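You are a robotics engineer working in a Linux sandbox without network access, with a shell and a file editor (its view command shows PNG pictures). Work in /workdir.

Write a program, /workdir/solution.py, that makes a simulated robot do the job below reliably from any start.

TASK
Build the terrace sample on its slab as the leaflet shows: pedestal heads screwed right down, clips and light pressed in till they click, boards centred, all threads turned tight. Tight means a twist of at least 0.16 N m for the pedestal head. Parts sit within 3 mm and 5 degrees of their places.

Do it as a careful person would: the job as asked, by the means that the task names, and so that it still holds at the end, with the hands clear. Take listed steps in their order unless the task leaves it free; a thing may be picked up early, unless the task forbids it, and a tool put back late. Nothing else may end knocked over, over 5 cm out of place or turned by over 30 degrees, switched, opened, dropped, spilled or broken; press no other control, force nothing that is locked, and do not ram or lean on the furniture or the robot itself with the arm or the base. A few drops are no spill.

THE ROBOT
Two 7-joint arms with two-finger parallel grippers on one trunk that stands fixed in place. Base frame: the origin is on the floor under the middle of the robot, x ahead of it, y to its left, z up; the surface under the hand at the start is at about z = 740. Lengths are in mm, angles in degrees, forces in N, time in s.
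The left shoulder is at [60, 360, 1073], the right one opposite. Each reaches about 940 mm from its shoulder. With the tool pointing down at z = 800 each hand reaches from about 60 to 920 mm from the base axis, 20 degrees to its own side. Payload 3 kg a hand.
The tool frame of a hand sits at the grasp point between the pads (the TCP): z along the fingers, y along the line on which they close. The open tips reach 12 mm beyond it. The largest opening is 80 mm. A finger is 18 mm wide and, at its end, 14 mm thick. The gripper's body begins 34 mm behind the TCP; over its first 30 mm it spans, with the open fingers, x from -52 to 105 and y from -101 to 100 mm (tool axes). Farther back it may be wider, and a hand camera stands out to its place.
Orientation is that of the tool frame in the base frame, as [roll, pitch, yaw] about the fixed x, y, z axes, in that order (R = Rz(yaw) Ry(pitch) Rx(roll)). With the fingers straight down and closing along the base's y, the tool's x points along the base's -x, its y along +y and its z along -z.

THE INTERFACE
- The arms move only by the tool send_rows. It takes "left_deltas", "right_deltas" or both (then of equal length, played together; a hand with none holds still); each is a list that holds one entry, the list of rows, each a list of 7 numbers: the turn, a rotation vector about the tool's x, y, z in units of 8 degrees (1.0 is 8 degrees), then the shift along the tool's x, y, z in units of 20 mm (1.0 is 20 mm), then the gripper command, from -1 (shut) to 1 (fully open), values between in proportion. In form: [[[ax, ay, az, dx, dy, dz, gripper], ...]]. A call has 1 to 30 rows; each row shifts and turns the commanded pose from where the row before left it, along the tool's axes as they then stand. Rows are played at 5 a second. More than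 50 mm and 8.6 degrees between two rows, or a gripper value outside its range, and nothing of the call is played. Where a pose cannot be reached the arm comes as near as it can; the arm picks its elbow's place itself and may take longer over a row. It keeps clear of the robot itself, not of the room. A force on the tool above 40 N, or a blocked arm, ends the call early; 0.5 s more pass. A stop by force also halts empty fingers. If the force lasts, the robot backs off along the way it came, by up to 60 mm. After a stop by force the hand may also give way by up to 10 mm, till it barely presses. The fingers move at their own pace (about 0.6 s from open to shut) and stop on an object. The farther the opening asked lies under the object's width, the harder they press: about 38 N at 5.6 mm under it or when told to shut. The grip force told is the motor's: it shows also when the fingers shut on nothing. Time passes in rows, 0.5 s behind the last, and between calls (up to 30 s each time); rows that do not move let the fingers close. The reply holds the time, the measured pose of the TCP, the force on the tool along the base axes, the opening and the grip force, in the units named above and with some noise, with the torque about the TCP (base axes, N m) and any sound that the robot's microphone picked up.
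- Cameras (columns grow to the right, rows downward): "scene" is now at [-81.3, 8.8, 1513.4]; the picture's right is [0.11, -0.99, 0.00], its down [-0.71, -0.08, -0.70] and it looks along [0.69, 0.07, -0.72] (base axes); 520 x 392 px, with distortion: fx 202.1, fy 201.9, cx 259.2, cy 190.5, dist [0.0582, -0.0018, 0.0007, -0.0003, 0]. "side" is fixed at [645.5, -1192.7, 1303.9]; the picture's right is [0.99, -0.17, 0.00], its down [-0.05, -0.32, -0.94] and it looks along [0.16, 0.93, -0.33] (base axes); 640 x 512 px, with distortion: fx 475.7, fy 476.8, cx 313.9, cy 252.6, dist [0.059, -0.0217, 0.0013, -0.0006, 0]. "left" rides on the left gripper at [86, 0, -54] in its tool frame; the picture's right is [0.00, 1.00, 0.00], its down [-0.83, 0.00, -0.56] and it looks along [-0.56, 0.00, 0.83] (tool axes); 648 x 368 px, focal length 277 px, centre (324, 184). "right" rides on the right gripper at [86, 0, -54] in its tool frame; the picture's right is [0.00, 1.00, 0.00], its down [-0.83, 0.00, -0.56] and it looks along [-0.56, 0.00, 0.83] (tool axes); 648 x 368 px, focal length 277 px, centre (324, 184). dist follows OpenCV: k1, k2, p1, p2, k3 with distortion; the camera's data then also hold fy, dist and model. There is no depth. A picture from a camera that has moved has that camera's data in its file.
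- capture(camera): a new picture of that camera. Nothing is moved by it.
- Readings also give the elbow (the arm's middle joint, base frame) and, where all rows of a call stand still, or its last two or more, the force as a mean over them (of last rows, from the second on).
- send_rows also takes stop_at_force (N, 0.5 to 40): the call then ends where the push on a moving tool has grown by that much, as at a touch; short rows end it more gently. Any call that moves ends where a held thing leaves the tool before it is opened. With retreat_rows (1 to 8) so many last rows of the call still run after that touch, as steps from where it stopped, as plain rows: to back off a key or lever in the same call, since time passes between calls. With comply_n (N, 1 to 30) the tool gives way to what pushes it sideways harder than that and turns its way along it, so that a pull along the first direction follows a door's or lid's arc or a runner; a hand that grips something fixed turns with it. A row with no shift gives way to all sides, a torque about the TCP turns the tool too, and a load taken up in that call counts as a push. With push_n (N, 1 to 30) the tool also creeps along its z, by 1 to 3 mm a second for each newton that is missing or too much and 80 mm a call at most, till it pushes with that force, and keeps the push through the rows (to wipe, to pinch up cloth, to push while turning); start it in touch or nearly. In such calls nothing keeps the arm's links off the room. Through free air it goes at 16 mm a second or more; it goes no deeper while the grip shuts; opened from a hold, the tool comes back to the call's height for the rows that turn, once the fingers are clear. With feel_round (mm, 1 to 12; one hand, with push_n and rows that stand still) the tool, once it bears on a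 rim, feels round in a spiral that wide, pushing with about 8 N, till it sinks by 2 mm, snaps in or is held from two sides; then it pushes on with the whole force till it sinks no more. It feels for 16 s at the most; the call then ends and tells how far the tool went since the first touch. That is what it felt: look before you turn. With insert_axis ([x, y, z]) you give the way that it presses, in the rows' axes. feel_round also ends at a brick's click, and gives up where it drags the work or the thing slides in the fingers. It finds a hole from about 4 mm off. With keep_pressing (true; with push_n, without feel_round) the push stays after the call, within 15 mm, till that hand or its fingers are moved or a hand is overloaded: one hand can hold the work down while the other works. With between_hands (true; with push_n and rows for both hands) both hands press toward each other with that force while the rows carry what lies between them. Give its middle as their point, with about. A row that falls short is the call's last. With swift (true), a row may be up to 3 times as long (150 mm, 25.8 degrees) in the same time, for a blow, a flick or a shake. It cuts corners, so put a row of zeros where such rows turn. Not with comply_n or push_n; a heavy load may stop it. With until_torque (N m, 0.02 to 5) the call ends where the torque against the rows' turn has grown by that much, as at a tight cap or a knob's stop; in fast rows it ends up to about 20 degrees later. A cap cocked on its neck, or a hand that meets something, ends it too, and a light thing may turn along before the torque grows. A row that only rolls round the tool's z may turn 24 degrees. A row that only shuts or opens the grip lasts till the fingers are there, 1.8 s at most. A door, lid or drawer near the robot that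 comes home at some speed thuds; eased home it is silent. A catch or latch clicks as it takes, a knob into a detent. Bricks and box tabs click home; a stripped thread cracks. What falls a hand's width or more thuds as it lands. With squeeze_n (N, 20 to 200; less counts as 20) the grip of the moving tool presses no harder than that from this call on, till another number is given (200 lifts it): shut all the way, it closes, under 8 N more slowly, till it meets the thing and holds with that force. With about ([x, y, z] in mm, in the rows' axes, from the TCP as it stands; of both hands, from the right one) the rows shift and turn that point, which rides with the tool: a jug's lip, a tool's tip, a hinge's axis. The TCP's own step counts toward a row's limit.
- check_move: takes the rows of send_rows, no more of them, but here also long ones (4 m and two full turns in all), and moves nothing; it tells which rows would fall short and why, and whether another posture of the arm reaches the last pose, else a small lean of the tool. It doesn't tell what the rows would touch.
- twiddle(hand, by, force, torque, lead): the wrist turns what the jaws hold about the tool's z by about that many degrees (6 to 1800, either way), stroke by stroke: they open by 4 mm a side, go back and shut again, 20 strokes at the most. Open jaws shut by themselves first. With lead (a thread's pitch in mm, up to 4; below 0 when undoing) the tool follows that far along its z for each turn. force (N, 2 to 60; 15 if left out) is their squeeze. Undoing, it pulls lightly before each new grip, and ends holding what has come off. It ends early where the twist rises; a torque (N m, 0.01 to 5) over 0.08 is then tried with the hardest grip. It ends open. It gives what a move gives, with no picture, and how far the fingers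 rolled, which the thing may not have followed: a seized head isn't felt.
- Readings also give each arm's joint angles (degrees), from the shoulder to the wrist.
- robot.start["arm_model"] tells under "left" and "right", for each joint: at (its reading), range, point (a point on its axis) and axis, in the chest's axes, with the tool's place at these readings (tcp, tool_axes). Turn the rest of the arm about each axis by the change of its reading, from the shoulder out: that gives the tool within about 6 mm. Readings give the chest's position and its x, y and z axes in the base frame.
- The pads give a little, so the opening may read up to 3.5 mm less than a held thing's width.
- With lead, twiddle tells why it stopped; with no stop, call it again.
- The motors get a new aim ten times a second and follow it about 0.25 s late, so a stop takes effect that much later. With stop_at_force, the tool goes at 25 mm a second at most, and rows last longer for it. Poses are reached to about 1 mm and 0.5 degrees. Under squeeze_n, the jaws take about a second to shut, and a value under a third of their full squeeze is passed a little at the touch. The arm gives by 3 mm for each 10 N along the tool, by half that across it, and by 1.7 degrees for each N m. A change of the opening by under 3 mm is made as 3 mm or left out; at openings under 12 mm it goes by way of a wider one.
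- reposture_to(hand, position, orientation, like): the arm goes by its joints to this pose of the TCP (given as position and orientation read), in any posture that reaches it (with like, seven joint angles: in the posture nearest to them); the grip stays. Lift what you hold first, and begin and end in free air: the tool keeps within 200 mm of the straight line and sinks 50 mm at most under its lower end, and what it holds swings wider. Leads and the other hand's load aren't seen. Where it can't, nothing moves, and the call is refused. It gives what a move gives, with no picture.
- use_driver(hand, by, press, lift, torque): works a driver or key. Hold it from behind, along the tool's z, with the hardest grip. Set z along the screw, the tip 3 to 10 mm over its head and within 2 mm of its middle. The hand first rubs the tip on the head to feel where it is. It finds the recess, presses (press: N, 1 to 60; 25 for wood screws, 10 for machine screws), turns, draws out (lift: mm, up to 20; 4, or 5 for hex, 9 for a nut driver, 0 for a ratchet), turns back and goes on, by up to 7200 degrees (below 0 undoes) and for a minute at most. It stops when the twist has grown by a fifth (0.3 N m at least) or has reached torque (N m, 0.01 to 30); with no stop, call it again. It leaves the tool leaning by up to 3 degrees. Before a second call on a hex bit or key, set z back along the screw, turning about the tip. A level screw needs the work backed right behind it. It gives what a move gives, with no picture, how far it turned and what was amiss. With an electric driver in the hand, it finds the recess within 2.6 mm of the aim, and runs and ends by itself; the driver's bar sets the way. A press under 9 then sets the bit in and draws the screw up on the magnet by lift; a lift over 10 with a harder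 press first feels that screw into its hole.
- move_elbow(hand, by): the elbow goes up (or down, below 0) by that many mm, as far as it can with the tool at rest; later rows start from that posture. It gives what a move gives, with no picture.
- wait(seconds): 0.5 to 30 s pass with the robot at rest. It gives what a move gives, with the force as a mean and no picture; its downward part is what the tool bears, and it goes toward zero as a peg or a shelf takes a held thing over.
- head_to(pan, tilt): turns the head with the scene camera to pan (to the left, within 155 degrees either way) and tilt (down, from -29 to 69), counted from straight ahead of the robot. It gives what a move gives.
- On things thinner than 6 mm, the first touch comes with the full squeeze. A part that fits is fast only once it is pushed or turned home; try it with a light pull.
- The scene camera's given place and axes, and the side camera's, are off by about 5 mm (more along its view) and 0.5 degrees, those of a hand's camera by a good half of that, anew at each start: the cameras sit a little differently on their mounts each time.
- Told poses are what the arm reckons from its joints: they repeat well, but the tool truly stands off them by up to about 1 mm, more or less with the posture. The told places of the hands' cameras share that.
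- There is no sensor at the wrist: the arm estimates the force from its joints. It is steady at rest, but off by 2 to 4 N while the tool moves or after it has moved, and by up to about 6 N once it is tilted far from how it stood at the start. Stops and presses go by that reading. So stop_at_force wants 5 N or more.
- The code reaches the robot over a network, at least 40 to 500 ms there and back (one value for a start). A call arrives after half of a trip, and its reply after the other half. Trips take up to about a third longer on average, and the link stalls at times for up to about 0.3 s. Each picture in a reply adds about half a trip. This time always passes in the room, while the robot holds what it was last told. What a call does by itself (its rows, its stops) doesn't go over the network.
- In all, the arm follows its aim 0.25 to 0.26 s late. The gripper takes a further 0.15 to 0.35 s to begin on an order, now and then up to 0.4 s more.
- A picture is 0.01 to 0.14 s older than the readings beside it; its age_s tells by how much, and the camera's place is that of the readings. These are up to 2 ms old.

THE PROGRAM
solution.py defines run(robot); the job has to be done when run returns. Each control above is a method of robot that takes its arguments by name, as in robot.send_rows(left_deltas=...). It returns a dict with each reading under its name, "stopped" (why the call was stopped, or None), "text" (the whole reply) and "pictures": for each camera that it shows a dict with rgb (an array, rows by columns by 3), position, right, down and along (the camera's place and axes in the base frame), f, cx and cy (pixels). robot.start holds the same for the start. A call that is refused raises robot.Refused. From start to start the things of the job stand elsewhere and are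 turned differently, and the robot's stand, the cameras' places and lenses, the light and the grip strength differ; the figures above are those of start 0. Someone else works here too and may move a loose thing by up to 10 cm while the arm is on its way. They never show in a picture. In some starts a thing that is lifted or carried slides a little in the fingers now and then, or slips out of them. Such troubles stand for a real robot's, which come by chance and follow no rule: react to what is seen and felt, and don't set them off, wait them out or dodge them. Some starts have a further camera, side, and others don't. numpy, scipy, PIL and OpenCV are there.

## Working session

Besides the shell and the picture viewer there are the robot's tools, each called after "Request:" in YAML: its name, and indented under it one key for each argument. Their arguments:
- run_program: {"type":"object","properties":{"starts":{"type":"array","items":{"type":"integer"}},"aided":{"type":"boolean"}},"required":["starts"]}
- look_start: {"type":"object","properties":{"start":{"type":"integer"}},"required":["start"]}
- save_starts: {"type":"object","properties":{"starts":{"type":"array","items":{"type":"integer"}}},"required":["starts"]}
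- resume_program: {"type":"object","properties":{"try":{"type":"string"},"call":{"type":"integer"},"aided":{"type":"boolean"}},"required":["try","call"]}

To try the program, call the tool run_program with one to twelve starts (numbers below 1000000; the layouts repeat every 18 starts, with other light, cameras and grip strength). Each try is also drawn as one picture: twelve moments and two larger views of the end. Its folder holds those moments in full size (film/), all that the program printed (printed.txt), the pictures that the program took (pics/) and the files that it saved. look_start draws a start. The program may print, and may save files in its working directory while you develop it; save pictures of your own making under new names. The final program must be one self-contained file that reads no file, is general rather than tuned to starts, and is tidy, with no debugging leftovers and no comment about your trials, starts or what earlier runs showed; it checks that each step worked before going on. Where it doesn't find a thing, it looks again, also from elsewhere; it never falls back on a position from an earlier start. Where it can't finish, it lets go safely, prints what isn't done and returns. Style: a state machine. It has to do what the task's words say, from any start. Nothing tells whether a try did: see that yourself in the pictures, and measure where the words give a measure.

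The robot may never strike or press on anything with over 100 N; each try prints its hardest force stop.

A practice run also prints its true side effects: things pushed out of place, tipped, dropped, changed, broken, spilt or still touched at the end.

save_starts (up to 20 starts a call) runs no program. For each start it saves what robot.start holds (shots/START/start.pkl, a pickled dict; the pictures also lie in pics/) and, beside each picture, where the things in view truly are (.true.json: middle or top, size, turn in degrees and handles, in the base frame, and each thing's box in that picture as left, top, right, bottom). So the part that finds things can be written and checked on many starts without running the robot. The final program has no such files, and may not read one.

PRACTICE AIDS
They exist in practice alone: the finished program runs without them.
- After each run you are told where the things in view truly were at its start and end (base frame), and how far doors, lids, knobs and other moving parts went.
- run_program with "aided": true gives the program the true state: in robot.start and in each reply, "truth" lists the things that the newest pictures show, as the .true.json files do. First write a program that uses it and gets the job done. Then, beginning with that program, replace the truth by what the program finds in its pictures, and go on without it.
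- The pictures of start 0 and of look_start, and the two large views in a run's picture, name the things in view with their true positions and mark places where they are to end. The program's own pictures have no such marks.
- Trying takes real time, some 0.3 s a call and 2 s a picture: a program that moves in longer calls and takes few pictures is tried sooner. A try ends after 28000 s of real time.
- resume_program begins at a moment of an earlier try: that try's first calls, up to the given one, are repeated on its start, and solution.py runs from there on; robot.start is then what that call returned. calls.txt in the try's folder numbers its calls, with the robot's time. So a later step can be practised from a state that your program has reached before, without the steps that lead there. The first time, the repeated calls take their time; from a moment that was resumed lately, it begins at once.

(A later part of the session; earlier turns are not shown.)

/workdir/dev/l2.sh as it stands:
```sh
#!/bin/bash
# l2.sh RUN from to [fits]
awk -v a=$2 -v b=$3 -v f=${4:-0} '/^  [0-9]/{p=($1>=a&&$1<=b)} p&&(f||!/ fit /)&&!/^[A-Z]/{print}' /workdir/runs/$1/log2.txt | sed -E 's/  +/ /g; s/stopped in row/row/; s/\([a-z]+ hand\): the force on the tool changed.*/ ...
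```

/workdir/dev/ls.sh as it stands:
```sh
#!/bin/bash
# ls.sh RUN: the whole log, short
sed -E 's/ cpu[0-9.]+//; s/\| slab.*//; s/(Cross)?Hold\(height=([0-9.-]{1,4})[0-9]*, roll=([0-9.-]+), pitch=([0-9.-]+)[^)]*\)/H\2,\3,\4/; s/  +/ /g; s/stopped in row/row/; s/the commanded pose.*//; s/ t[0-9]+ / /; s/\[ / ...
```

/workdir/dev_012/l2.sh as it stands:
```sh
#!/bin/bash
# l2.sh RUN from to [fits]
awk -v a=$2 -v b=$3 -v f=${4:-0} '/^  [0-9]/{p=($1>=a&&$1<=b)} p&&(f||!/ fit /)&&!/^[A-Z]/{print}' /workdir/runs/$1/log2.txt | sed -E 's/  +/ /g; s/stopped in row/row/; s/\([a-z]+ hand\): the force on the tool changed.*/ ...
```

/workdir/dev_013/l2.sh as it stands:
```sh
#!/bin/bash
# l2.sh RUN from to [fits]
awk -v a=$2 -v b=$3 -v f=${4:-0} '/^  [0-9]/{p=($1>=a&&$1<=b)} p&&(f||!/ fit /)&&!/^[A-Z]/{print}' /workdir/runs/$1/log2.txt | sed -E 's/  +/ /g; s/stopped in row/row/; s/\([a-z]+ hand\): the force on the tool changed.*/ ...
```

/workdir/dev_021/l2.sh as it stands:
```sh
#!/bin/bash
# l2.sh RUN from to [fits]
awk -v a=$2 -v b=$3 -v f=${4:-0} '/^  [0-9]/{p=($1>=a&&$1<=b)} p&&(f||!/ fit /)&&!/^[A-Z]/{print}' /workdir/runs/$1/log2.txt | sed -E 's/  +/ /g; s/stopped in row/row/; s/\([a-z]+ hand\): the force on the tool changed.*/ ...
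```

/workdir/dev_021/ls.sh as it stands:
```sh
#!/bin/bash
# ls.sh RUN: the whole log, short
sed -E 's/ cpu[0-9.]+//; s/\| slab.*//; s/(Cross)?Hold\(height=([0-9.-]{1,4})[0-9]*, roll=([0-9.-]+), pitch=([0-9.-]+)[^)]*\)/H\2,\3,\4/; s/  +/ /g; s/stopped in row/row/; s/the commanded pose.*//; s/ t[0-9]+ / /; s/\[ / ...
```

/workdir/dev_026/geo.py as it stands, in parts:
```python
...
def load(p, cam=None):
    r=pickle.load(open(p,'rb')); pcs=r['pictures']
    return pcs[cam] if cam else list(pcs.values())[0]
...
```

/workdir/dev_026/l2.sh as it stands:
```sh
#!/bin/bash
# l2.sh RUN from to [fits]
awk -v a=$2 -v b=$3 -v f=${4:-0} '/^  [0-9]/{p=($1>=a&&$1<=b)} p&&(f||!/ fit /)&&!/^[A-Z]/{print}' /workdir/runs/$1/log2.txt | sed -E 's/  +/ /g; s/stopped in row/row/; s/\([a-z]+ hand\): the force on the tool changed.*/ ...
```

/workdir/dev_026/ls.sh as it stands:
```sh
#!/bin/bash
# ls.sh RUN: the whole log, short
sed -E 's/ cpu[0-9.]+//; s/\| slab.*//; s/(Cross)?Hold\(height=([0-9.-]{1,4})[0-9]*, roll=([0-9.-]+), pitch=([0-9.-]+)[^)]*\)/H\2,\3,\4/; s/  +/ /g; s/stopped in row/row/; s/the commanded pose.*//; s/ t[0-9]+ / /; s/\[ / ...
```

Request:
run_program:
  starts: [116,117,118,119,120,121,122,123,124,125]
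  aided: true

```text
start 116: the program ran to its end; ended at 994 s after 540 calls; force stops 0; side effects: none; picture: runs/026_start116/film.png
truly, at the start (base frame, mm): pedestal slab middle [726.0, 75.0, 766.0], turned -94.0 degrees; joist pad middle [708.0, -270.0, 744.0], turned -76.0 degrees; joist pad middle [677.0, -352.0, 744.0], turned -105.0 degrees; joist pad middle [770.0, -277.0, 744.0], turned -87.0 degrees; joist pad middle [826.0, -401.0, 744.0], turned -58.0 degrees; aluminium joist middle [860.0, 387.0, 752.0], turned 4.0 degrees; aluminium joist middle [891.0, -251.0, 752.0], turned -25.0 degrees; reeded teak board middle [583.0, 381.0, 750.0], turned -83.0 degrees; drilled teak board middle [761.0, 362.0, 750.0], turned -88.0 degrees; reeded teak board middle [680.0, 365.0, 750.0], turned -90.0 degrees; pedestal head middle [713.0, -126.0, 766.0], turned -91.0 degrees; pedestal head middle [712.0, -195.0, 766.0], turned -93.0 degrees; pedestal head middle [789.0, -124.0, 766.0], turned -89.0 degrees; pedestal head middle [785.0, -203.0, 766.0], turned -86.0 degrees; board clip middle [564.0, -124.0, 754.0], turned -85.0 degrees; board clip middle [568.0, -171.0, 754.0], turned -85.0 degrees
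truly, at the end (base frame, mm): pedestal slab middle [704.0, 72.0, 766.0], turned -95.0 degrees; joist pad middle [798.0, 144.0, 807.0], turned -37.0 degrees; joist pad middle [609.0, 0.0, 807.0], turned -65.0 degrees; joist pad middle [624.0, 159.0, 807.0], turned -47.0 degrees; joist pad middle [785.0, -15.0, 807.0], turned -33.0 degrees; aluminium joist middle [710.0, 151.0, 823.0], turned 85.0 degrees; aluminium joist middle [697.0, -7.0, 823.0], turned -95.0 degrees; reeded teak board middle [769.0, 66.0, 846.0], turned -95.0 degrees; drilled teak board middle [703.0, 71.0, 846.0], turned -95.0 degrees; reeded teak board middle [638.0, 77.0, 846.0], turned -95.0 degrees; pedestal head middle [799.0, 144.0, 804.0], turned -49.0 degrees; pedestal head middle [624.0, 159.0, 804.0], turned -37.0 degrees; pedestal head middle [610.0, 0.0, 804.0], turned -64.0 degrees; pedestal head middle [785.0, -15.0, 804.0], turned -61.0 degrees; board clip middle [645.0, 157.0, 837.0], turned -59.0 degrees; board clip middle [762.0, -13.0, 837.0], turned -75.0 degrees
144 log lines; last: [539] t994 PARK>DONE cpu0.0

start 117: the program ran to its end; ended at 869 s after 532 calls; force stops 0; side effects: none; picture: runs/026_start117/film.png
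truly, at the start (base frame, mm): pedestal slab middle [716.0, 63.0, 766.0], turned -98.0 degrees; joist pad middle [698.0, -282.0, 744.0], turned -91.0 degrees; joist pad middle [643.0, -376.0, 744.0], turned -78.0 degrees; joist pad middle [768.0, -291.0, 744.0], turned -100.0 degrees; joist pad middle [725.0, -383.0, 744.0], turned -104.0 degrees; aluminium joist middle [842.0, 392.0, 752.0], turned 2.0 degrees; aluminium joist middle [876.0, -260.0, 752.0], turned 10.0 degrees; reeded teak board middle [568.0, 373.0, 750.0], turned -92.0 degrees; drilled teak board middle [765.0, 364.0, 750.0], turned -90.0 degrees; reeded teak board middle [660.0, 359.0, 750.0], turned -95.0 degrees; pedestal head middle [715.0, -143.0, 766.0], turned -90.0 degrees; pedestal head middle [693.0, -217.0, 766.0], turned -95.0 degrees; pedestal head middle [794.0, -132.0, 766.0], turned -87.0 degrees; pedestal head middle [769.0, -219.0, 766.0], turned -85.0 degrees; board clip middle [566.0, -148.0, 754.0], turned -86.0 degrees; board clip middle [569.0, -196.0, 754.0], turned -86.0 degrees
truly, at the end (base frame, mm): pedestal slab middle [696.0, 63.0, 766.0], turned -99.0 degrees; joist pad middle [795.0, 128.0, 807.0], turned -55.0 degrees; joist pad middle [621.0, 156.0, 807.0], turned -28.0 degrees; joist pad middle [596.0, -3.0, 807.0], turned -80.0 degrees; joist pad middle [770.0, -31.0, 807.0], turned -68.0 degrees; aluminium joist middle [682.0, -16.0, 823.0], turned 80.0 degrees; aluminium joist middle [708.0, 141.0, 823.0], turned 81.0 degrees; reeded teak board middle [761.0, 52.0, 846.0], turned -99.0 degrees; drilled teak board middle [695.0, 64.0, 846.0], turned -99.0 degrees; reeded teak board middle [631.0, 74.0, 846.0], turned -99.0 degrees; pedestal head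 middle [796.0, 128.0, 804.0], turned -69.0 degrees; pedestal head middle [622.0, 156.0, 804.0], turned -48.0 degrees; pedestal head middle [596.0, -2.0, 804.0], turned -80.0 degrees; pedestal head middle [770.0, -30.0, 804.0], turned -53.0 degrees; board clip middle [708.0, 141.0, 837.0], turned -66.0 degrees; board clip middle [617.0, -5.0, 837.0], turned -66.0 degrees
144 log lines; last: [531] t869 PARK>DONE cpu0.0

start 118: the program ran to its end; ended at 917 s after 551 calls; force stops 0; side effects: none; picture: runs/026_start118/film.png
truly, at the start (base frame, mm): pedestal slab middle [741.0, 62.0, 766.0], turned -90.0 degrees; joist pad middle [714.0, -294.0, 744.0], turned -119.0 degrees; joist pad middle [672.0, -397.0, 744.0], turned -99.0 degrees; joist pad middle [793.0, -296.0, 744.0], turned -94.0 degrees; joist pad middle [757.0, -363.0, 744.0], turned -92.0 degrees; aluminium joist middle [903.0, 398.0, 752.0], turned -22.0 degrees; aluminium joist middle [864.0, -245.0, 752.0], turned -3.0 degrees; reeded teak board middle [583.0, 403.0, 750.0], turned -88.0 degrees; drilled teak board middle [764.0, 342.0, 750.0], turned -88.0 degrees; reeded teak board middle [671.0, 342.0, 750.0], turned -93.0 degrees; pedestal head middle [700.0, -125.0, 766.0], turned -84.0 degrees; pedestal head middle [702.0, -206.0, 766.0], turned -101.0 degrees; pedestal head middle [795.0, -144.0, 766.0], turned -89.0 degrees; pedestal head middle [776.0, -221.0, 766.0], turned -88.0 degrees; board clip middle [588.0, -127.0, 754.0], turned -93.0 degrees; board clip middle [586.0, -175.0, 754.0], turned -93.0 degrees
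truly, at the end (base frame, mm): pedestal slab middle [722.0, 60.0, 766.0], turned -91.0 degrees; joist pad middle [635.0, 141.0, 807.0], turned -89.0 degrees; joist pad middle [808.0, -21.0, 807.0], turned -69.0 degrees; joist pad middle [810.0, 139.0, 807.0], turned -49.0 degrees; joist pad middle [632.0, -18.0, 807.0], turned -48.0 degrees; aluminium joist middle [720.0, -19.0, 823.0], turned -91.0 degrees; aluminium joist middle [722.0, 139.0, 823.0], turned 89.0 degrees; reeded teak board middle [655.0, 62.0, 846.0], turned -91.0 degrees; drilled teak board middle [720.0, 60.0, 846.0], turned -91.0 degrees; reeded teak board middle [786.0, 59.0, 846.0], turned -91.0 degrees; pedestal head middle [811.0, 139.0, 804.0], turned -58.0 degrees; pedestal head middle [635.0, 142.0, 804.0], turned -61.0 degrees; pedestal head middle [633.0, -18.0, 804.0], turned -60.0 degrees; pedestal head middle [809.0, -21.0, 804.0], turned -63.0 degrees; board clip middle [656.0, 140.0, 837.0], turned -77.0 degrees; board clip middle [722.0, 139.0, 837.0], turned -77.0 degrees
144 log lines; last: [550] t917 PARK>DONE cpu0.0

start 119: the program ran to its end; ended at 1031 s after 648 calls; force stops 0; side effects: none; picture: runs/026_start119/film.png
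truly, at the start (base frame, mm): pedestal slab middle [744.0, 54.0, 766.0], turned -93.0 degrees; joist pad middle [696.0, -276.0, 744.0], turned -91.0 degrees; joist pad middle [643.0, -363.0, 744.0], turned -100.0 degrees; joist pad middle [715.0, -336.0, 744.0], turned -93.0 degrees; joist pad middle [782.0, -392.0, 744.0], turned -102.0 degrees; aluminium joist middle [852.0, 416.0, 752.0], turned -9.0 degrees; aluminium joist middle [855.0, -253.0, 752.0], turned 4.0 degrees; reeded teak board middle [570.0, 384.0, 750.0], turned -90.0 degrees; drilled teak board middle [763.0, 349.0, 750.0], turned -90.0 degrees; reeded teak board middle [661.0, 358.0, 750.0], turned -96.0 degrees; pedestal head middle [690.0, -134.0, 766.0], turned -99.0 degrees; pedestal head middle [709.0, -211.0, 766.0], turned -87.0 degrees; pedestal head middle [780.0, -143.0, 766.0], turned -84.0 degrees; pedestal head middle [785.0, -213.0, 766.0], turned -90.0 degrees; board clip middle [574.0, -135.0, 754.0], turned -96.0 degrees; board clip middle [569.0, -182.0, 754.0], turned -96.0 degrees
truly, at the end (base frame, mm): pedestal slab middle [689.0, 54.0, 766.0], turned -94.0 degrees; joist pad middle [607.0, 139.0, 807.0], turned -95.0 degrees; joist pad middle [782.0, 128.0, 807.0], turned -29.0 degrees; joist pad middle [596.0, -21.0, 807.0], turned -52.0 degrees; joist pad middle [772.0, -32.0, 807.0], turned -70.0 degrees; aluminium joist middle [695.0, 133.0, 823.0], turned 86.0 degrees; aluminium joist middle [684.0, -27.0, 823.0], turned -94.0 degrees; reeded teak board middle [569.0, 383.0, 750.0], turned -92.0 degrees; drilled teak board middle [763.0, 349.0, 750.0], turned -90.0 degrees; reeded teak board middle [661.0, 358.0, 750.0], turned -96.0 degrees; pedestal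 head middle [782.0, 128.0, 804.0], turned -65.0 degrees; pedestal head middle [772.0, -32.0, 804.0], turned -57.0 degrees; pedestal head middle [607.0, 139.0, 804.0], turned -56.0 degrees; pedestal head middle [597.0, -21.0, 804.0], turned -49.0 degrees; board clip middle [761.0, 129.0, 837.0], turned -70.0 degrees; board clip middle [684.0, -27.0, 837.0], turned -85.0 degrees
233 log lines; last: [644] t1031 PARK>DONE cpu0.0
CARRY: the board left the fingers
LOWER: the left hand doesn't get to its place
LOWER: the left hand doesn't get to its place
LOWER: the board doesn't go into its place
LOWER: the left hand doesn't get to its place
LOWER: the left hand doesn't get to its place
GRASP: the left arm was stopped: stopped in row 4 (left hand): the held thing left the tool; the commanded pose is now t
LOWER: the left hand doesn't get to its place
LOWER: the left hand doesn't get to its place
LOWER: the left hand doesn't get to its place
LOWER: the left hand doesn't get to its place
Not done: board, board, drilled bo

start 120: the program ran to its end; ended at 1010 s after 586 calls; force stops 1, the hardest at 40 N; side effects: none; picture: runs/026_start120/film.png
truly, at the start (base frame, mm): pedestal slab middle [708.0, 80.0, 766.0], turned -90.0 degrees; joist pad middle [710.0, -301.0, 744.0], turned -92.0 degrees; joist pad middle [673.0, -395.0, 744.0], turned -59.0 degrees; joist pad middle [796.0, -290.0, 744.0], turned -81.0 degrees; joist pad middle [814.0, -389.0, 744.0], turned -103.0 degrees; aluminium joist middle [837.0, 334.0, 752.0], turned 1.0 degrees; aluminium joist middle [898.0, -222.0, 752.0], turned 10.0 degrees; reeded teak board middle [586.0, 417.0, 750.0], turned -95.0 degrees; drilled teak board middle [759.0, 401.0, 750.0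], turned -87.0 degrees; reeded teak board middle [675.0, 379.0, 750.0], turned -90.0 degrees; pedestal head middle [710.0, -113.0, 766.0], turned -86.0 degrees; pedestal head middle [711.0, -186.0, 766.0], turned -92.0 degrees; pedestal head middle [783.0, -133.0, 766.0], turned -84.0 degrees; pedestal head middle [819.0, -222.0, 766.0], turned -90.0 degrees; board clip middle [594.0, -143.0, 754.0], turned -94.0 degrees; board clip middle [590.0, -191.0, 754.0], turned -94.0 degrees
truly, at the end (base frame, mm): pedestal slab middle [690.0, 79.0, 766.0], turned -91.0 degrees; joist pad middle [600.0, 1.0, 807.0], turned -63.0 degrees; joist pad middle [775.0, -3.0, 807.0], turned -30.0 degrees; joist pad middle [779.0, 157.0, 807.0], turned -36.0 degrees; joist pad middle [603.0, 160.0, 807.0], turned -55.0 degrees; aluminium joist middle [690.0, 158.0, 823.0], turned 89.0 degrees; aluminium joist middle [687.0, -1.0, 823.0], turned -91.0 degrees; reeded teak board middle [623.0, 79.0, 846.0], turned -91.0 degrees; drilled teak board middle [688.0, 79.0, 846.0], turned -91.0 degrees; reeded teak board middle [754.0, 76.0, 846.0], turned -91.0 degrees; pedestal head middle [779.0, 157.0, 804.0], turned -78.0 degrees; pedestal head middle [776.0, -3.0, 804.0], turned -85.0 degrees; pedestal head middle [603.0, 160.0, 804.0], turned -59.0 degrees; pedestal head middle [600.0, 0.0, 804.0], turned -42.0 degrees; board clip middle [690.0, 158.0, 837.0], turned -64.0 degrees; board clip middle [687.0, -1.0, 837.0], turned -80.0 degrees
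161 log lines; last: [585] t1010 PARK>DONE cpu0.0
CARRY: the pad left the fingers
SIGHT: the fingers have no room at the joist
RELEASE: the left arm was stopped: stopped in row 1 (left hand): the force on the tool passed its limit at 40 N (the rea

start 121: the program ran to its end; ended at 1366 s after 726 calls; force stops 0; side effects: none; picture: runs/026_start121/film.png
truly, at the start (base frame, mm): pedestal slab middle [734.0, 69.0, 766.0], turned -84.0 degrees; joist pad middle [712.0, -292.0, 744.0], turned -94.0 degrees; joist pad middle [656.0, -386.0, 744.0], turned -123.0 degrees; joist pad middle [775.0, -284.0, 744.0], turned -89.0 degrees; joist pad middle [777.0, -356.0, 744.0], turned -112.0 degrees; aluminium joist middle [878.0, 374.0, 752.0], turned 0.0 degrees; aluminium joist middle [876.0, -267.0, 752.0], turned 16.0 degrees; reeded teak board middle [596.0, 398.0, 750.0], turned -85.0 degrees; drilled teak board middle [804.0, 363.0, 750.0], turned -95.0 degrees; reeded teak board middle [710.0, 401.0, 750.0], turned -94.0 degrees; pedestal head middle [717.0, -144.0, 766.0], turned -91.0 degrees; pedestal head middle [693.0, -219.0, 766.0], turned -92.0 degrees; pedestal head middle [788.0, -140.0, 766.0], turned -89.0 degrees; pedestal head middle [785.0, -213.0, 766.0], turned -90.0 degrees; board clip middle [580.0, -142.0, 754.0], turned -91.0 degrees; board clip middle [579.0, -190.0, 754.0], turned -91.0 degrees
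truly, at the end (base frame, mm): pedestal slab middle [664.0, 69.0, 766.0], turned -84.0 degrees; joist pad middle [567.0, 138.0, 807.0], turned -58.0 degrees; joist pad middle [742.0, 157.0, 807.0], turned -102.0 degrees; joist pad middle [759.0, -2.0, 807.0], turned -68.0 degrees; joist pad middle [584.0, -21.0, 807.0], turned -124.0 degrees; aluminium joist middle [672.0, -10.0, 823.0], turned 96.0 degrees; aluminium joist middle [654.0, 149.0, 823.0], turned 96.0 degrees; reeded teak board middle [719.0, 171.0, 846.0], turned -84.0 degrees; drilled teak board middle [804.0, 363.0, 750.0], turned -95.0 degrees; reeded teak board middle [710.0, 401.0, 750.0], turned -94.0 degrees; pedestal head middle [743.0, 158.0, 804.0], turned -68.0 degrees; pedestal head middle [760.0, -1.0, 804.0], turned -53.0 degrees; pedestal head middle [585.0, -20.0, 804.0], turned -53.0 degrees; pedestal head middle [568.0, 139.0, 804.0], turned -50.0 degrees; board clip middle [720.0, 156.0, 837.0], turned -70.0 degrees; board clip middle [654.0, 149.0, 837.0], turned -69.0 degrees
185 log lines; last: [724] t1366 PARK>DONE cpu0.0
CARRY: the pad left the fingers
CHECK: the board isn't at its place
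CHECK: the board isn't at its place
CHECK: the board isn't at its place
CHECK: the board isn't at its place
CHECK: the board isn't at its place
CHECK: the board isn't at its place
CHECK: the board isn't at its place
CHECK: the board isn't at its place
CHECK: the board isn't at its place
CHECK: the board isn't at its place
CHECK: the board isn't at its place
CHECK: the board isn't at its place
CHECK: the board isn't at its place
CHECK: the board isn't at its place
Not done: board, board, drilled board, light

start 122: the program ran to its end; ended at 986 s after 584 calls; force stops 0; side effects: none; picture: runs/026_start122/film.png
truly, at the start (base frame, mm): pedestal slab middle [742.0, 54.0, 766.0], turned -92.0 degrees; joist pad middle [696.0, -280.0, 744.0], turned -87.0 degrees; joist pad middle [646.0, -391.0, 744.0], turned -86.0 degrees; joist pad middle [784.0, -299.0, 744.0], turned -87.0 degrees; joist pad middle [815.0, -406.0, 744.0], turned -98.0 degrees; aluminium joist middle [837.0, 335.0, 752.0], turned -1.0 degrees; aluminium joist middle [888.0, -250.0, 752.0], turned -11.0 degrees; reeded teak board middle [577.0, 396.0, 750.0], turned -90.0 degrees; drilled teak board middle [765.0, 371.0, 750.0], turned -92.0 degrees; reeded teak board middle [653.0, 341.0, 750.0], turned -90.0 degrees; pedestal head middle [706.0, -137.0, 766.0], turned -75.0 degrees; pedestal head middle [693.0, -213.0, 766.0], turned -94.0 degrees; pedestal head middle [790.0, -130.0, 766.0], turned -99.0 degrees; pedestal head middle [777.0, -219.0, 766.0], turned -81.0 degrees; board clip middle [554.0, -138.0, 754.0], turned -80.0 degrees; board clip middle [562.0, -185.0, 754.0], turned -80.0 degrees
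truly, at the end (base frame, mm): pedestal slab middle [723.0, 51.0, 766.0], turned -94.0 degrees; joist pad middle [815.0, 126.0, 807.0], turned -41.0 degrees; joist pad middle [640.0, 137.0, 807.0], turned -45.0 degrees; joist pad middle [629.0, -22.0, 807.0], turned -61.0 degrees; joist pad middle [805.0, -34.0, 807.0], turned -71.0 degrees; aluminium joist middle [717.0, -28.0, 823.0], turned 86.0 degrees; aluminium joist middle [727.0, 130.0, 823.0], turned 86.0 degrees; reeded teak board middle [788.0, 49.0, 846.0], turned -94.0 degrees; drilled teak board middle [722.0, 52.0, 846.0], turned -94.0 degrees; reeded teak board middle [656.0, 56.0, 846.0], turned -93.0 degrees; pedestal head middle [816.0, 126.0, 804.0], turned -35.0 degrees; pedestal head middle [640.0, 137.0, 804.0], turned -55.0 degrees; pedestal head middle [630.0, -23.0, 804.0], turned -93.0 degrees; pedestal head middle [806.0, -34.0, 804.0], turned -51.0 degrees; board clip middle [793.0, 126.0, 837.0], turned -58.0 degrees; board clip middle [717.0, -28.0, 837.0], turned -70.0 degrees
146 log lines; last: [583] t986 PARK>DONE cpu0.0

start 123: the program ran to its end; ended at 1459 s after 721 calls; force stops 0; side effects: terrace board0 on the floor; picture: runs/026_start123/film.png
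truly, at the start (base frame, mm): pedestal slab middle [748.0, 60.0, 766.0], turned -87.0 degrees; joist pad middle [697.0, -296.0, 744.0], turned -113.0 degrees; joist pad middle [680.0, -396.0, 744.0], turned -116.0 degrees; joist pad middle [796.0, -280.0, 744.0], turned -91.0 degrees; joist pad middle [782.0, -349.0, 744.0], turned -54.0 degrees; aluminium joist middle [865.0, 399.0, 752.0], turned 8.0 degrees; aluminium joist middle [884.0, -267.0, 752.0], turned 12.0 degrees; reeded teak board middle [583.0, 390.0, 750.0], turned -87.0 degrees; drilled teak board middle [772.0, 367.0, 750.0], turned -95.0 degrees; reeded teak board middle [676.0, 385.0, 750.0], turned -85.0 degrees; pedestal head middle [710.0, -131.0, 766.0], turned -79.0 degrees; pedestal head middle [705.0, -223.0, 766.0], turned -98.0 degrees; pedestal head middle [786.0, -125.0, 766.0], turned -90.0 degrees; pedestal head middle [791.0, -214.0, 766.0], turned -93.0 degrees; board clip middle [564.0, -120.0, 754.0], turned -89.0 degrees; board clip middle [565.0, -168.0, 754.0], turned -89.0 degrees
truly, at the end (base frame, mm): pedestal slab middle [672.0, 60.0, 766.0], turned -89.0 degrees; joist pad middle [582.0, 138.0, 807.0], turned -81.0 degrees; joist pad middle [758.0, 142.0, 807.0], turned -84.0 degrees; joist pad middle [761.0, -18.0, 807.0], turned -74.0 degrees; joist pad middle [585.0, -22.0, 807.0], turned -8.0 degrees; aluminium joist middle [670.0, 141.0, 823.0], turned 91.0 degrees; aluminium joist middle [673.0, -20.0, 823.0], turned -89.0 degrees; reeded teak board middle [334.0, 151.0, 10.0], turned 57.0 degrees; drilled teak board middle [772.0, 367.0, 750.0], turned -95.0 degrees; reeded teak board middle [737.0, 62.0, 846.0], turned -89.0 degrees; pedestal head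 middle [759.0, 142.0, 804.0], turned -81.0 degrees; pedestal head middle [583.0, 139.0, 804.0], turned -51.0 degrees; pedestal head middle [586.0, -21.0, 804.0], turned -73.0 degrees; pedestal head middle [762.0, -18.0, 804.0], turned -64.0 degrees; marker light middle [590.0, -270.0, 754.0], turned -89.0 degrees; clip holder middle [589.0, -200.0, 746.0], turned -89.0 degrees
151 log lines; last: [719] t1459 PARK>DONE cpu0.0
GRASP: a finger met something beside the board
SIGHT: the fingers have no room at the board
CARRY: the board left the fingers
FIND_FALLEN: no board is to be seen
FIND_FALLEN: no board is to be seen
FIND_FALLEN: no board is to be seen
Not done: board, drilled board, light

start 124: the program ran to its end; ended at 912 s after 572 calls; force stops 0; side effects: none; picture: runs/026_start124/film.png
truly, at the start (base frame, mm): pedestal slab middle [739.0, 55.0, 766.0], turned -88.0 degrees; joist pad middle [702.0, -295.0, 744.0], turned -92.0 degrees; joist pad middle [695.0, -390.0, 744.0], turned -111.0 degrees; joist pad middle [762.0, -289.0, 744.0], turned -77.0 degrees; joist pad middle [781.0, -399.0, 744.0], turned -77.0 degrees; aluminium joist middle [864.0, 410.0, 752.0], turned 5.0 degrees; aluminium joist middle [849.0, -255.0, 752.0], turned -1.0 degrees; reeded teak board middle [589.0, 402.0, 750.0], turned -98.0 degrees; drilled teak board middle [758.0, 333.0, 750.0], turned -92.0 degrees; reeded teak board middle [680.0, 365.0, 750.0], turned -90.0 degrees; pedestal head middle [702.0, -130.0, 766.0], turned -90.0 degrees; pedestal head middle [702.0, -213.0, 766.0], turned -90.0 degrees; pedestal head middle [772.0, -137.0, 766.0], turned -88.0 degrees; pedestal head middle [782.0, -215.0, 766.0], turned -91.0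 degrees; board clip middle [585.0, -151.0, 754.0], turned -99.0 degrees; board clip middle [578.0, -198.0, 754.0], turned -99.0 degrees
truly, at the end (base frame, mm): pedestal slab middle [720.0, 52.0, 766.0], turned -90.0 degrees; joist pad middle [631.0, 131.0, 807.0], turned -62.0 degrees; joist pad middle [808.0, -28.0, 807.0], turned -81.0 degrees; joist pad middle [632.0, -28.0, 807.0], turned -63.0 degrees; joist pad middle [807.0, 132.0, 807.0], turned -47.0 degrees; aluminium joist middle [719.0, 131.0, 823.0], turned 90.0 degrees; aluminium joist middle [719.0, -27.0, 823.0], turned -90.0 degrees; reeded teak board middle [785.0, 52.0, 846.0], turned -90.0 degrees; drilled teak board middle [719.0, 53.0, 846.0], turned -90.0 degrees; reeded teak board middle [653.0, 53.0, 846.0], turned -90.0 degrees; pedestal head middle [632.0, -28.0, 804.0], turned -71.0 degrees; pedestal head middle [808.0, -28.0, 804.0], turned -56.0 degrees; pedestal head middle [632.0, 132.0, 804.0], turned -60.0 degrees; pedestal head middle [808.0, 132.0, 804.0], turned -60.0 degrees; board clip middle [785.0, 131.0, 837.0], turned -84.0 degrees; board clip middle [719.0, 131.0, 837.0], turned -84.0 degrees
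142 log lines; last: [571] t912 PARK>DONE cpu0.0

start 125: the program ran to its end; ended at 1208 s after 625 calls; force stops 0; side effects: none; picture: runs/026_start125/film.png
truly, at the start (base frame, mm): pedestal slab middle [746.0, 76.0, 766.0], turned -94.0 degrees; joist pad middle [714.0, -293.0, 744.0], turned -90.0 degrees; joist pad middle [706.0, -362.0, 744.0], turned -105.0 degrees; joist pad middle [790.0, -287.0, 744.0], turned -87.0 degrees; joist pad middle [869.0, -357.0, 744.0], turned -69.0 degrees; aluminium joist middle [861.0, 377.0, 752.0], turned 3.0 degrees; aluminium joist middle [859.0, -211.0, 752.0], turned -5.0 degrees; reeded teak board middle [591.0, 409.0, 750.0], turned -93.0 degrees; drilled teak board middle [769.0, 378.0, 750.0], turned -88.0 degrees; reeded teak board middle [680.0, 365.0, 750.0], turned -90.0 degrees; pedestal head middle [638.0, -120.0, 766.0], turned -95.0 degrees; pedestal head middle [701.0, -218.0, 766.0], turned -77.0 degrees; pedestal head middle [781.0, -130.0, 766.0], turned -104.0 degrees; pedestal head middle [785.0, -213.0, 766.0], turned -90.0 degrees; board clip middle [576.0, -189.0, 754.0], turned -91.0 degrees; board clip middle [575.0, -237.0, 754.0], turned -91.0 degrees
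truly, at the end (base frame, mm): pedestal slab middle [725.0, 72.0, 766.0], turned -95.0 degrees; joist pad middle [805.0, -15.0, 807.0], turned -80.0 degrees; joist pad middle [630.0, 1.0, 807.0], turned -63.0 degrees; joist pad middle [645.0, 159.0, 807.0], turned -47.0 degrees; joist pad middle [819.0, 144.0, 807.0], turned 32.0 degrees; aluminium joist middle [732.0, 151.0, 823.0], turned 85.0 degrees; aluminium joist middle [717.0, -6.0, 823.0], turned -95.0 degrees; reeded teak board middle [659.0, 78.0, 846.0], turned -95.0 degrees; drilled teak board middle [724.0, 73.0, 846.0], turned -95.0 degrees; reeded teak board middle [790.0, 66.0, 846.0], turned -95.0 degrees; pedestal head middle [820.0, 144.0, 804.0], turned -58.0 degrees; pedestal head middle [645.0, 160.0, 804.0], turned -18.0 degrees; pedestal head middle [631.0, 1.0, 804.0], turned -82.0 degrees; pedestal head middle [806.0, -15.0, 804.0], turned -64.0 degrees; board clip middle [797.0, 145.0, 837.0], turned -66.0 degrees; marker light middle [724.0, 73.0, 858.0], turned -51.0 degrees
163 log lines; last: [624] t1208 PARK>DONE cpu0.0
CARRY: the clip left the fingers
```

```bash
cd /workdir; dev/ls.sh 026_start119 | sed -n '/seat16/,$p' | head -50; grep -E "CARRY>LOWER.*board" runs/026_start119/log.txt | head -4 | cut -c1-200
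```

```text
[451] CHOOSE>SIGHT seat16 left board [570.3 383.5 740.9] H8,0.0,0.0 turn 0 cost 5 
[451] SIGHT>GRASP board [570.2 383.6 740.8] err [0.2 -0.4 1.2] dyaw -0.1 tilt 0.0/0
 ! 460 ['row 3 (left hand): the held thing left the tool; 
CARRY: the board left the fingers
[462] FIND_FALLEN>CHOOSE board [578.2 384.6 740.5] err [0.2 -0.4 0.9] dyaw 0.1 tilt 0.0/0 
[474] CHOOSE>SIGHT seat16 left board [578.2 384.6 740.5] H8,0.0,0.0 turn 0 cost 5 
[474] SIGHT>GRASP board [578.2 384.4 740.4] err [0.2 -0.6 0.8] dyaw 0.1 tilt 0.0/0
 ! 484 ['left hand out of reach, approached as far as the arm can: row 3 (row 3: joint 1 at its end (1 is at the should']
 ! 485 ['left hand out of reach, approached as far as the arm can: row 1 (row 1: joint 1 at its end (1 is at the should']
 ! 486 ['left hand out of reach, approached as far as the arm can: row 1 (row 1: joint 1 at its end (1 is at the should']
 ! 487 ['left hand out of reach, approached as far as the arm can: row 1 (row 1: joint 1 at its end (1 is at the should']
LOWER: the left hand doesn't get to its place
[483] LOWER>RECOVER off [-9.1 2.8 43.6] F[0.1 1.6 -0.4]
 ! 489 ['left hand out of reach, approached as far as the arm can: row 6 (row 6: joint 1 at its end (1 is at the should']
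 ! 492 ['left hand out of reach, approached as far as the arm can: row 3 (row 3: joint 1 at its end (1 is at the should']
 ! 493 ['left hand out of reach, approached as far as the arm can: row 1 (row 1: joint 1 at its end (1 is at the should']
 ! 494 ['left hand out of reach, approached as far as the arm can: row 1 (row 1: joint 1 at its end (1 is at the should']
 ! 495 ['left hand out of reach, approached as far as the arm can: row 1 (row 1: joint 1 at its end (1 is at the should']
LOWER: the left hand doesn't get to its place
[491] LOWER>RECOVER off [-7.4 4. 42.6] F[0.4 1.3 -0.8]
 ! 497 ['left hand out of reach, approached as far as the arm can: row 6 (row 6: joint 1 at its end (1 is at the should']
LOWER: the board doesn't go into its place
[499] LOWER>RECOVER off [-2.7 0.3 25.4] F[-0.2 2.1 -3.3]
[524] CHOOSE>SIGHT seat16 left board [578.2 384.4 740.4] H13,0.0,0.0 turn 0 cost 23 
[524] SIGHT>GRASP board [578.2 383.8 740.4] err [0.2 -0.2 0.8] dyaw 0.4 tilt 0.0/0
 ! 534 ['left hand out of reach, approached as far as the arm can: row 3 (row 3: joint 1 at its end (1 is at the should']
 ! 535 ['left hand out of reach, approached as far as the arm can: row 1 (row 1: joint 1 at its end (1 is at the should']
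 ! 536 ['left hand out of reach, approached as far as the arm can: row 1 (row 1: joint 1 at its end (1 is at the should']
 ! 537 ['left hand out of reach, approached as far as the arm can: row 1 (row 1: joint 1 at its end (1 is at the should']
LOWER: the left hand doesn't get to its place
[533] LOWER>RECOVER off [-12. 2.4 44.5] F[-0.5 1.6 -0.4]
 ! 539 ['left hand out of reach, approached as far as the arm can: row 4 (row 4: joint 1 at its end (1 is at the should']
 ! 542 ['left hand out of reach, approached as far as the arm can: row 3 (row 3: joint 1 at its end (1 is at the should']
 ! 543 ['left hand out of reach, approached as far as the arm can: row 1 (row 1: joint 1 at its end (1 is at the should']
 ! 544 ['left hand out of reach, approached as far as the arm can: row 1 (row 1: joint 1 at its end (1 is at the should']
 ! 545 ['left hand out of reach, approached as far as the arm can: row 1 (row 1: joint 1 at its end (1 is at the should']
LOWER: the left hand doesn't get to its place
[541] LOWER>RECOVER off [-10.6 3. 44.7] F[-0.3 1.2 -0.2]
 ! 547 ['left hand out of reach, approached as far as the arm can: row 4 (row 4: joint 1 at its end (1 is at the should']
[554] CHOOSE>SIGHT seat16 left board [578.2 383.8 740.4] H8,0,12 turn 0 cost 50 
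[554] SIGHT>GRASP board [577.9 384.2 740.4] err [-0.1 0.2 0.8] dyaw -0.4 tilt 0.0/0
 ! 561 ['row 4 (left hand): the held thing left the tool; 
GRASP: the left arm was stopped: row 4 (left hand): the held thing left the tool; 
[556] GRASP>RECOVER w47.6
[563] FIND_FALLEN>CHOOSE board [567.8 384. 740.2] err [-0.2 0. 0.6] dyaw -0.0 tilt 0.0/0 
[575] CHOOSE>SIGHT seat16 left board [567.8 384. 740.2] H8,0,12 turn 180 cost 50 
[575] SIGHT>GRASP board [568.1 383.8 740.2] err [0.1 -0.2 0.6] dyaw -0.1 tilt 0.0/0
 ! 585 ['left hand out of reach, approached as far as the arm can: row 2 (row 2: joint 1 at its end (1 is at the should']
 ! 586 ['left hand out of reach, approached as far as the arm can: row 1 (row 1: joint 1 at its end (1 is at the should']
 ! 587 ['left hand out of reach, approached as far as the arm can: row 1 (row 1: joint 1 at its end (1 is at the should']
[481] t802 CARRY>LOWER cpu0.1 board [675.6  54.1 907.3] err [ 0.6  0.1 -0.3] dyaw 0.5 tilt 0.1/0 inhand [-0.2  0.2 20.8] [-0.   0.2 -0.3] | slab [689.6  53.6 741.2] err [ 0.6 -0.4  1.7] dyaw 0.3 tilt 
[489] t810 CARRY>LOWER cpu0.1 board [675.4  53.7 906.3] err [ 0.3 -0.2 -0.3] dyaw -0.3 tilt 0.5/1 inhand [-0.2 -0.1 21. ] [-0.1  0.1 -0.2] | slab [689.5  53.6 741.1] err [ 0.5 -0.4  1.6] dyaw 0.3 tilt
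[497] t821 CARRY>LOWER cpu0.1 board [498.1 387.4 810.3] err [ 0.1 -0.6 -0.3] dyaw 0.0 tilt 0.2/0 inhand [-0.2 -0.1 21. ] [-0.1  0.1 -0.3] | slab [689.5  53.6 741.1] err [ 0.5 -0.4  1.6] dyaw 0.3 tilt 
[517] t850 CARRY>LOWER cpu0.1 board [498.3 386.8 804.9] err [ 0.4 -0.2  0.3] dyaw -0.1 tilt 0.4/0 inhand [-0.2  0.1 27.1] [-0.1 -0.1 -0. ] | slab [689.5  53.6 741.1] err [ 0.5 -0.4  1.6] dyaw 0.3 tilt
```

```bash
cd /workdir && dev/ls.sh 026_start121 | sed -n '/seat16/,$p' | head -16; grep -E "(CARRY>LOWER|LOWER>).*" runs/026_start121/log.txt | tail -2 | cut -c1-200; echo;  dev/ls.sh 026_start123 | sed -n '/seat16/,$p' | head -40
```

```text
[471] CHOOSE>SIGHT seat16 left board [595.4 398.2 739.2] H8,0.0,0.0 turn 0 cost 4 
[471] SIGHT>GRASP board [595.4 397.6 739.1] err [-0.6 -0.4 -0.5] dyaw -0.3 tilt 0.0/0
CHECK: the board isn't at its place
[486] CHECK>RECOVER board [728.1 78. 834. ] err [9.1 -93. -1.6] dyaw -0.5 tilt 0.0/0 
[491] FIND_FALLEN>CHECK board [718.7 170.9 833.3] err [-0.3 -0.1 -2.3] dyaw -0.2 tilt 0.0/0 
CHECK: the board isn't at its place
[503] CHECK>RECOVER board [728.4 76.4 833.9] err [9.4 -94.6 -1.7] dyaw -0.5 tilt 0.0/0 
[508] FIND_FALLEN>CHECK board [718.8 170.9 833.1] err [-0.2 -0.1 -2.5] dyaw -0.2 tilt 0.0/0 
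CHECK: the board isn't at its place
[520] CHECK>RECOVER board [728.7 77.2 834. ] err [9.7 -93.8 -1.6] dyaw -0.3 tilt 0.0/0 
[525] FIND_FALLEN>CHECK board [718.7 170.8 833.2] err [-0.3 -0.2 -2.4] dyaw -0.2 tilt 0.0/0 
CHECK: the board isn't at its place
[537] CHECK>RECOVER board [728.3 76.8 834. ] err [9.3 -94.2 -1.6] dyaw -0.6 tilt 0.0/0 
[542] FIND_FALLEN>CHECK board [718.7 170.9 833.3] err [-0.3 -0.1 -2.3] dyaw -0.2 tilt 0.0/0 
CHECK: the board isn't at its place
[554] CHECK>RECOVER board [728.4 76. 834.1] err [9.4 -95. -1.5] dyaw -0.6 tilt 0.0/0 
[479] t836 CARRY>LOWER cpu0.3 board [648.   66.5 903. ] err [  9.9 -94.7   5.3] dyaw -0.3 tilt 4.2/4 inhand [ 0.1  0.1 20. ] [ 0.2 -4.1  0.4] | slab [663.3  69.2 738.6] err [-0.7  0.2 -0.9] dyaw 0.1 t
[481] t841 LOWER>RELEASE cpu0.0 off [ 0.   0.1 -1.1] F[-1.3  0.1  4.3]

[424] CHOOSE>SIGHT seat16 left board [675.7 385.8 739.7] H8,0.0,0.0 turn 0 cost 5 
[424] SIGHT>GRASP board [676.2 385.7 739.5] err [0.2 0.7 -0.1] dyaw -0.3 tilt 0.0/0
GRASP: a finger met something beside the board
[427] GRASP>RECOVER w63.6
[432] CHOOSE>SIGHT seat16 left board [583.3 391. 739.6] H8,0.0,0.0 turn 0 cost 5 
SIGHT: the fingers have no room at the board
[432] SIGHT>RECOVER board [583.1 390.5 739.5] err [0.1 0.5 -0.1] dyaw -0.5 tilt 0.0/0
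[435] CHOOSE>DRAG
[435] DRAG>CHOOSE 
[443] CHOOSE>SIGHT seat16 left board [652.6 432. 739.6] H8,0.0,0.0 turn 0 cost 5 
[443] SIGHT>GRASP board [652.5 431.2 739.4] err [-0.5 0.2 -0.2] dyaw 0.1 tilt 0.0/0
[457] CHECK>CHOOSE board [737.2 62.5 835.3] err [0.2 0.5 -0.3] dyaw -0.1 tilt 0.0/0 
[459] CHOOSE>SIGHT seat17 left board [563.4 390.8 739.6] H8,0.0,0.0 turn 0 cost 5 
[459] SIGHT>GRASP board [564. 390.5 739.4] err [0. 0.5 -0.2] dyaw 0.3 tilt 0.0/0
 ! 467 ['heard: thud, thud', 'row 9 (left hand): the held thing left the tool; 
CARRY: the board left the fingers
FIND_FALLEN: no board is to be seen
[468] FIND_FALLEN>RECOVER board [700. -450. 739.8] err [-37. -512. -95.8] dyaw -1.0 tilt 0.0/0 
[526] CHOOSE>SEARCH
[526] SEARCH>FIND_FALLEN 
FIND_FALLEN: no board is to be seen
[617] CHOOSE>SEARCH
[617] SEARCH>FIND_FALLEN 
 ! 683 ['left hand out of reach, approached as far as the arm can: row 17 (row 17: joint 1 at its end (1 is at the shou']
FIND_FALLEN: no board is to be seen
Not done: board, drilled board, light
[719] GIVE_UP>PARK
[719] PARK>DONE
```

```bash
cd /workdir && dev/l2.sh 026_start123 463 468; dev/l2.sh 026_start121 472 486; python3 - <<'E'
import pickle,glob
R=pickle.load(open('/workdir/runs/026_start121/shots.pkl','rb'))
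for r in R:
    if 465<r['call']<495: print(r['call'],r['state'],[t['centre'] for t in r['truth'] if 'teak' in t['name']])
s=pickle.load(open(sorted(glob.glob('/workdir/shots/*/start.pkl'))[0],'rb'))
m=s['arm_model']
for side in m:
    print(side,{k:v for k,v in m[side].items()} if isinstance(m[side],dict) else m[side])
E
grep -h "held thing left" runs/0{1[0-3],22,26}_*/log.txt | cut -c1-60; grep -c "joint . at its end" runs/0{12,13,22,26}_*/log.txt | grep -v ":0"
```

```text
 463 GRASP t829.2 l n1 [563.4, 392.0, 783.2] [180.0, -0.1, 90.1] F[0.6, 0.2, 0.2] Tz0.15 w63.6 
 464 GRASP t830.9 l n5 [564.5, 390.7, 760.0] [180.0, -0.1, 90.1] F[0.0, 0.9, 1.1] Tz0.19 w63.6 
 465 GRASP t832.5 l n1 [564.3, 390.7, 760.1] [180.0, -0.1, 90.1] F[0.0, 0.7, 1.0] Tz0.15 w57.6 
 466 GRASP t834.0 l n4 [564.7, 390.4, 780.2] [-179.9, -0.1, 90.1] F[1.0, -2.8, -4.2] Tz0.07 w57.6 
 467 CARRY t836.5 l n14 [540.6, 190.4, 912.1] [-180.0, -0.5, 90.6] F[-0.6, 1.3, 0.7] Tz0.08 w0.0 ['heard: thud, thud', 'row 9 (left hand): the held thing left the tool
 472 SIGHT t820.7 r n12 [450.3, -479.9, 999.6] [179.8, 0.2, 179.9] F[-0.3, -1.0, 0.7] Tz-0.01 w29.6 
 473 SIGHT t824.7 l n13 [590.2, 457.2, 910.3] [180.0, 0.0, 94.5] F[-0.9, -0.5, -0.2] Tz0.13 w63.5 
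 475 GRASP t826.6 l n5 [594.4, 396.7, 781.9] [179.7, -0.1, 94.5] F[-0.3, 0.2, 0.3] Tz-0.07 w63.5 
 476 GRASP t827.5 l n1 [594.5, 396.9, 781.0] [179.7, -0.1, 94.5] F[-0.6, 0.1, 0.9] Tz0.03 w63.5 
 477 GRASP t829.2 l n5 [596.1, 397.5, 757.9] [179.8, -0.1, 94.5] F[-0.9, 0.0, 0.5] Tz0.19 w63.5 
 478 GRASP t830.9 l n1 [595.9, 397.6, 757.9] [179.8, 0.0, 94.5] F[-2.6, 0.4, 3.4] Tz0.33 w57.8 
 479 GRASP t832.4 l n4 [595.8, 397.3, 778.1] [179.8, 0.1, 94.5] F[0.2, 0.2, -2.6] Tz0.0 w57.8 
 480 CARRY t835.8 l n14 [647.8, 66.5, 922.9] [179.6, 0.1, 96.1] F[-0.1, 1.0, -1.7] Tz0.13 w57.8 
 482 LOWER t837.5 l n3 [727.1, 73.9, 900.4] [179.4, -4.2, 96.1] F[-0.5, 0.3, -0.6] Tz0.01 w57.8 
 483 LOWER t838.8 l n3 [727.3, 73.5, 873.9] [179.4, -4.2, 96.1] F[-0.7, 0.1, -1.3] Tz0.17 w57.8 
 484 LOWER t841.0 l n8 [728.9, 74.6, 853.1] [179.5, -4.7, 96.2] F[-1.3, 0.1, 4.3] Tz0.34 w57.8 
 485 RELEASE t843.1 l n1 [728.8, 74.7, 853.1] [179.6, -4.6, 96.1] F[-1.0, 0.2, 1.5] Tz0.33 w63.8 
 486 RELEASE t844.2 l n2 [728.8, 72.2, 884.8] [179.7, -4.1, 96.1] F[-0.3, 0.1, -1.1] Tz-0.1 w63.8 
471 CHECK [[596.0, 398.0, 750.0], [804.0, 363.0, 750.0], [710.0, 401.0, 750.0]]
474 SIGHT [[596.0, 398.0, 750.0], [804.0, 363.0, 750.0], [710.0, 401.0, 750.0]]
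481 CARRY [[638.0, 162.0, 908.0], [804.0, 363.0, 750.0], [710.0, 401.0, 750.0]]
488 CHECK [[719.0, 171.0, 846.0], [804.0, 363.0, 750.0], [710.0, 401.0, 750.0]]
490 CHECK [[719.0, 171.0, 846.0], [804.0, 363.0, 750.0], [710.0, 401.0, 750.0]]
493 FIND_FALLEN [[719.0, 171.0, 846.0], [804.0, 363.0, 750.0], [710.0, 401.0, 750.0]]
left {'at': [10.34, 12.49, 5.54, 109.48, -1.41, 58.14, 16.52], 'range': [[-164.0, 164.0], [-99.0, 99.0], [-164.0, 164.0], [6.0, 174.0], [-164.0, 164.0], [-33.0, 179.0], [-209.0, 119.0]], 'point': [[60.0, 360.0, 0.0], [60.0, 360.0, 0.0], [127.2, 347.7, 308.5], [204.7, 325.5, 290.8], [559.6, 222.5, 157.9], [559.6, 222.5, 157.9], [643.9, 197.5, 50.8]], 'axis': [[0.0, 0.0, -1.0], [0.1795, 0.9838, 0.0], [-0.2127, 0.0388, -0.9763], [0.2715, 0.9622, -0.0209], [-0.814, 0.2411, 0.5284], [0.2841, 0.9588, 0.0001], [0.0007, -0.0003, 1.0]], 'slides': [False, False, False, False, False, False, False], 'tcp': [643.8, 197.5, -49.2], 'tool_axes': [[-1.0, -0.0002, 0.0007], [-0.0002, 1.0, 0.0003], [-0.0007, 0.0003, -1.0]]}
right {'at': [7.66, -9.16, 5.64, 131.33, 1.06, 57.81, 12.66], 'range': [[-164.0, 164.0], [-99.0, 99.0], [-164.0, 164.0], [6.0, 174.0], [-164.0, 164.0], [-33.0, 179.0], [-209.0, 119.0]], 'point': [[60.0, -360.0, 0.0], [60.0, -360.0, 0.0], [10.1, -366.7, 312.0], [89.4, -347.9, 325.0], [448.9, -265.5, 190.1], [448.9, -265.5, 190.1], [534.8, -246.2, 83.1]], 'axis': [[0.0, 0.0, 1.0], [-0.1334, 0.9911, 0.0], [-0.1578, -0.0212, 0.9872], [-0.2289, 0.9733, -0.0157], [0.8255, 0.1856, -0.5331], [-0.2193, 0.9757, 0.0001], [-0.0003, 0.0, -1.0]], 'slides': [False, False, False, False, False, False, False], 'tcp': [534.7, -246.2, -16.9], 'tool_axes': [[-1.0, 0.0, 0.0003], [0.0, 1.0, 0.0], [-0.0003, 0.0, -1.0]]}
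    ! 106 ['heard: thud', 'stopped in row 4 (left hand): the
    ! 101 ['stopped in row 3 (left hand): the held thing lef
    ! 346 ['stopped in row 4 (right hand): the held thing le
    ! 291 ['heard: thud', 'stopped in row 8 (right hand): th
    ! 408 ['stopped in row 8 (right hand): the held thing le
    ! 686 ['stopped in row 2 (left hand): the held thing lef
LOWER: the left arm was stopped: stopped in row 2 (left hand
    ! 47 ['stopped in row 9 (right hand): the held thing lef
SCREW: the right arm was stopped: stopped in row 9 (right ha
    ! 489 ['stopped in row 4 (left hand): the held thing lef
CARRY: the left arm was stopped: stopped in row 4 (left hand
    ! 201 ['heard: thud', 'stopped in row 12 (right hand): t
    ! 471 ['stopped in row 4 (left hand): the held thing lef
    ! 460 ['stopped in row 3 (left hand): the held thing lef
    ! 561 ['stopped in row 4 (left hand): the held thing lef
GRASP: the left arm was stopped: stopped in row 4 (left hand
    ! 260 ['heard: thud', 'stopped in row 9 (right hand): th
    ! 254 ['heard: thud', 'stopped in row 7 (right hand): th
    ! 467 ['heard: thud, thud', 'stopped in row 9 (left hand
    ! 441 ['heard: thud', 'stopped in row 9 (right hand): th
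runs/026_start119/log.txt:40
runs/026_start123/log.txt:1
```

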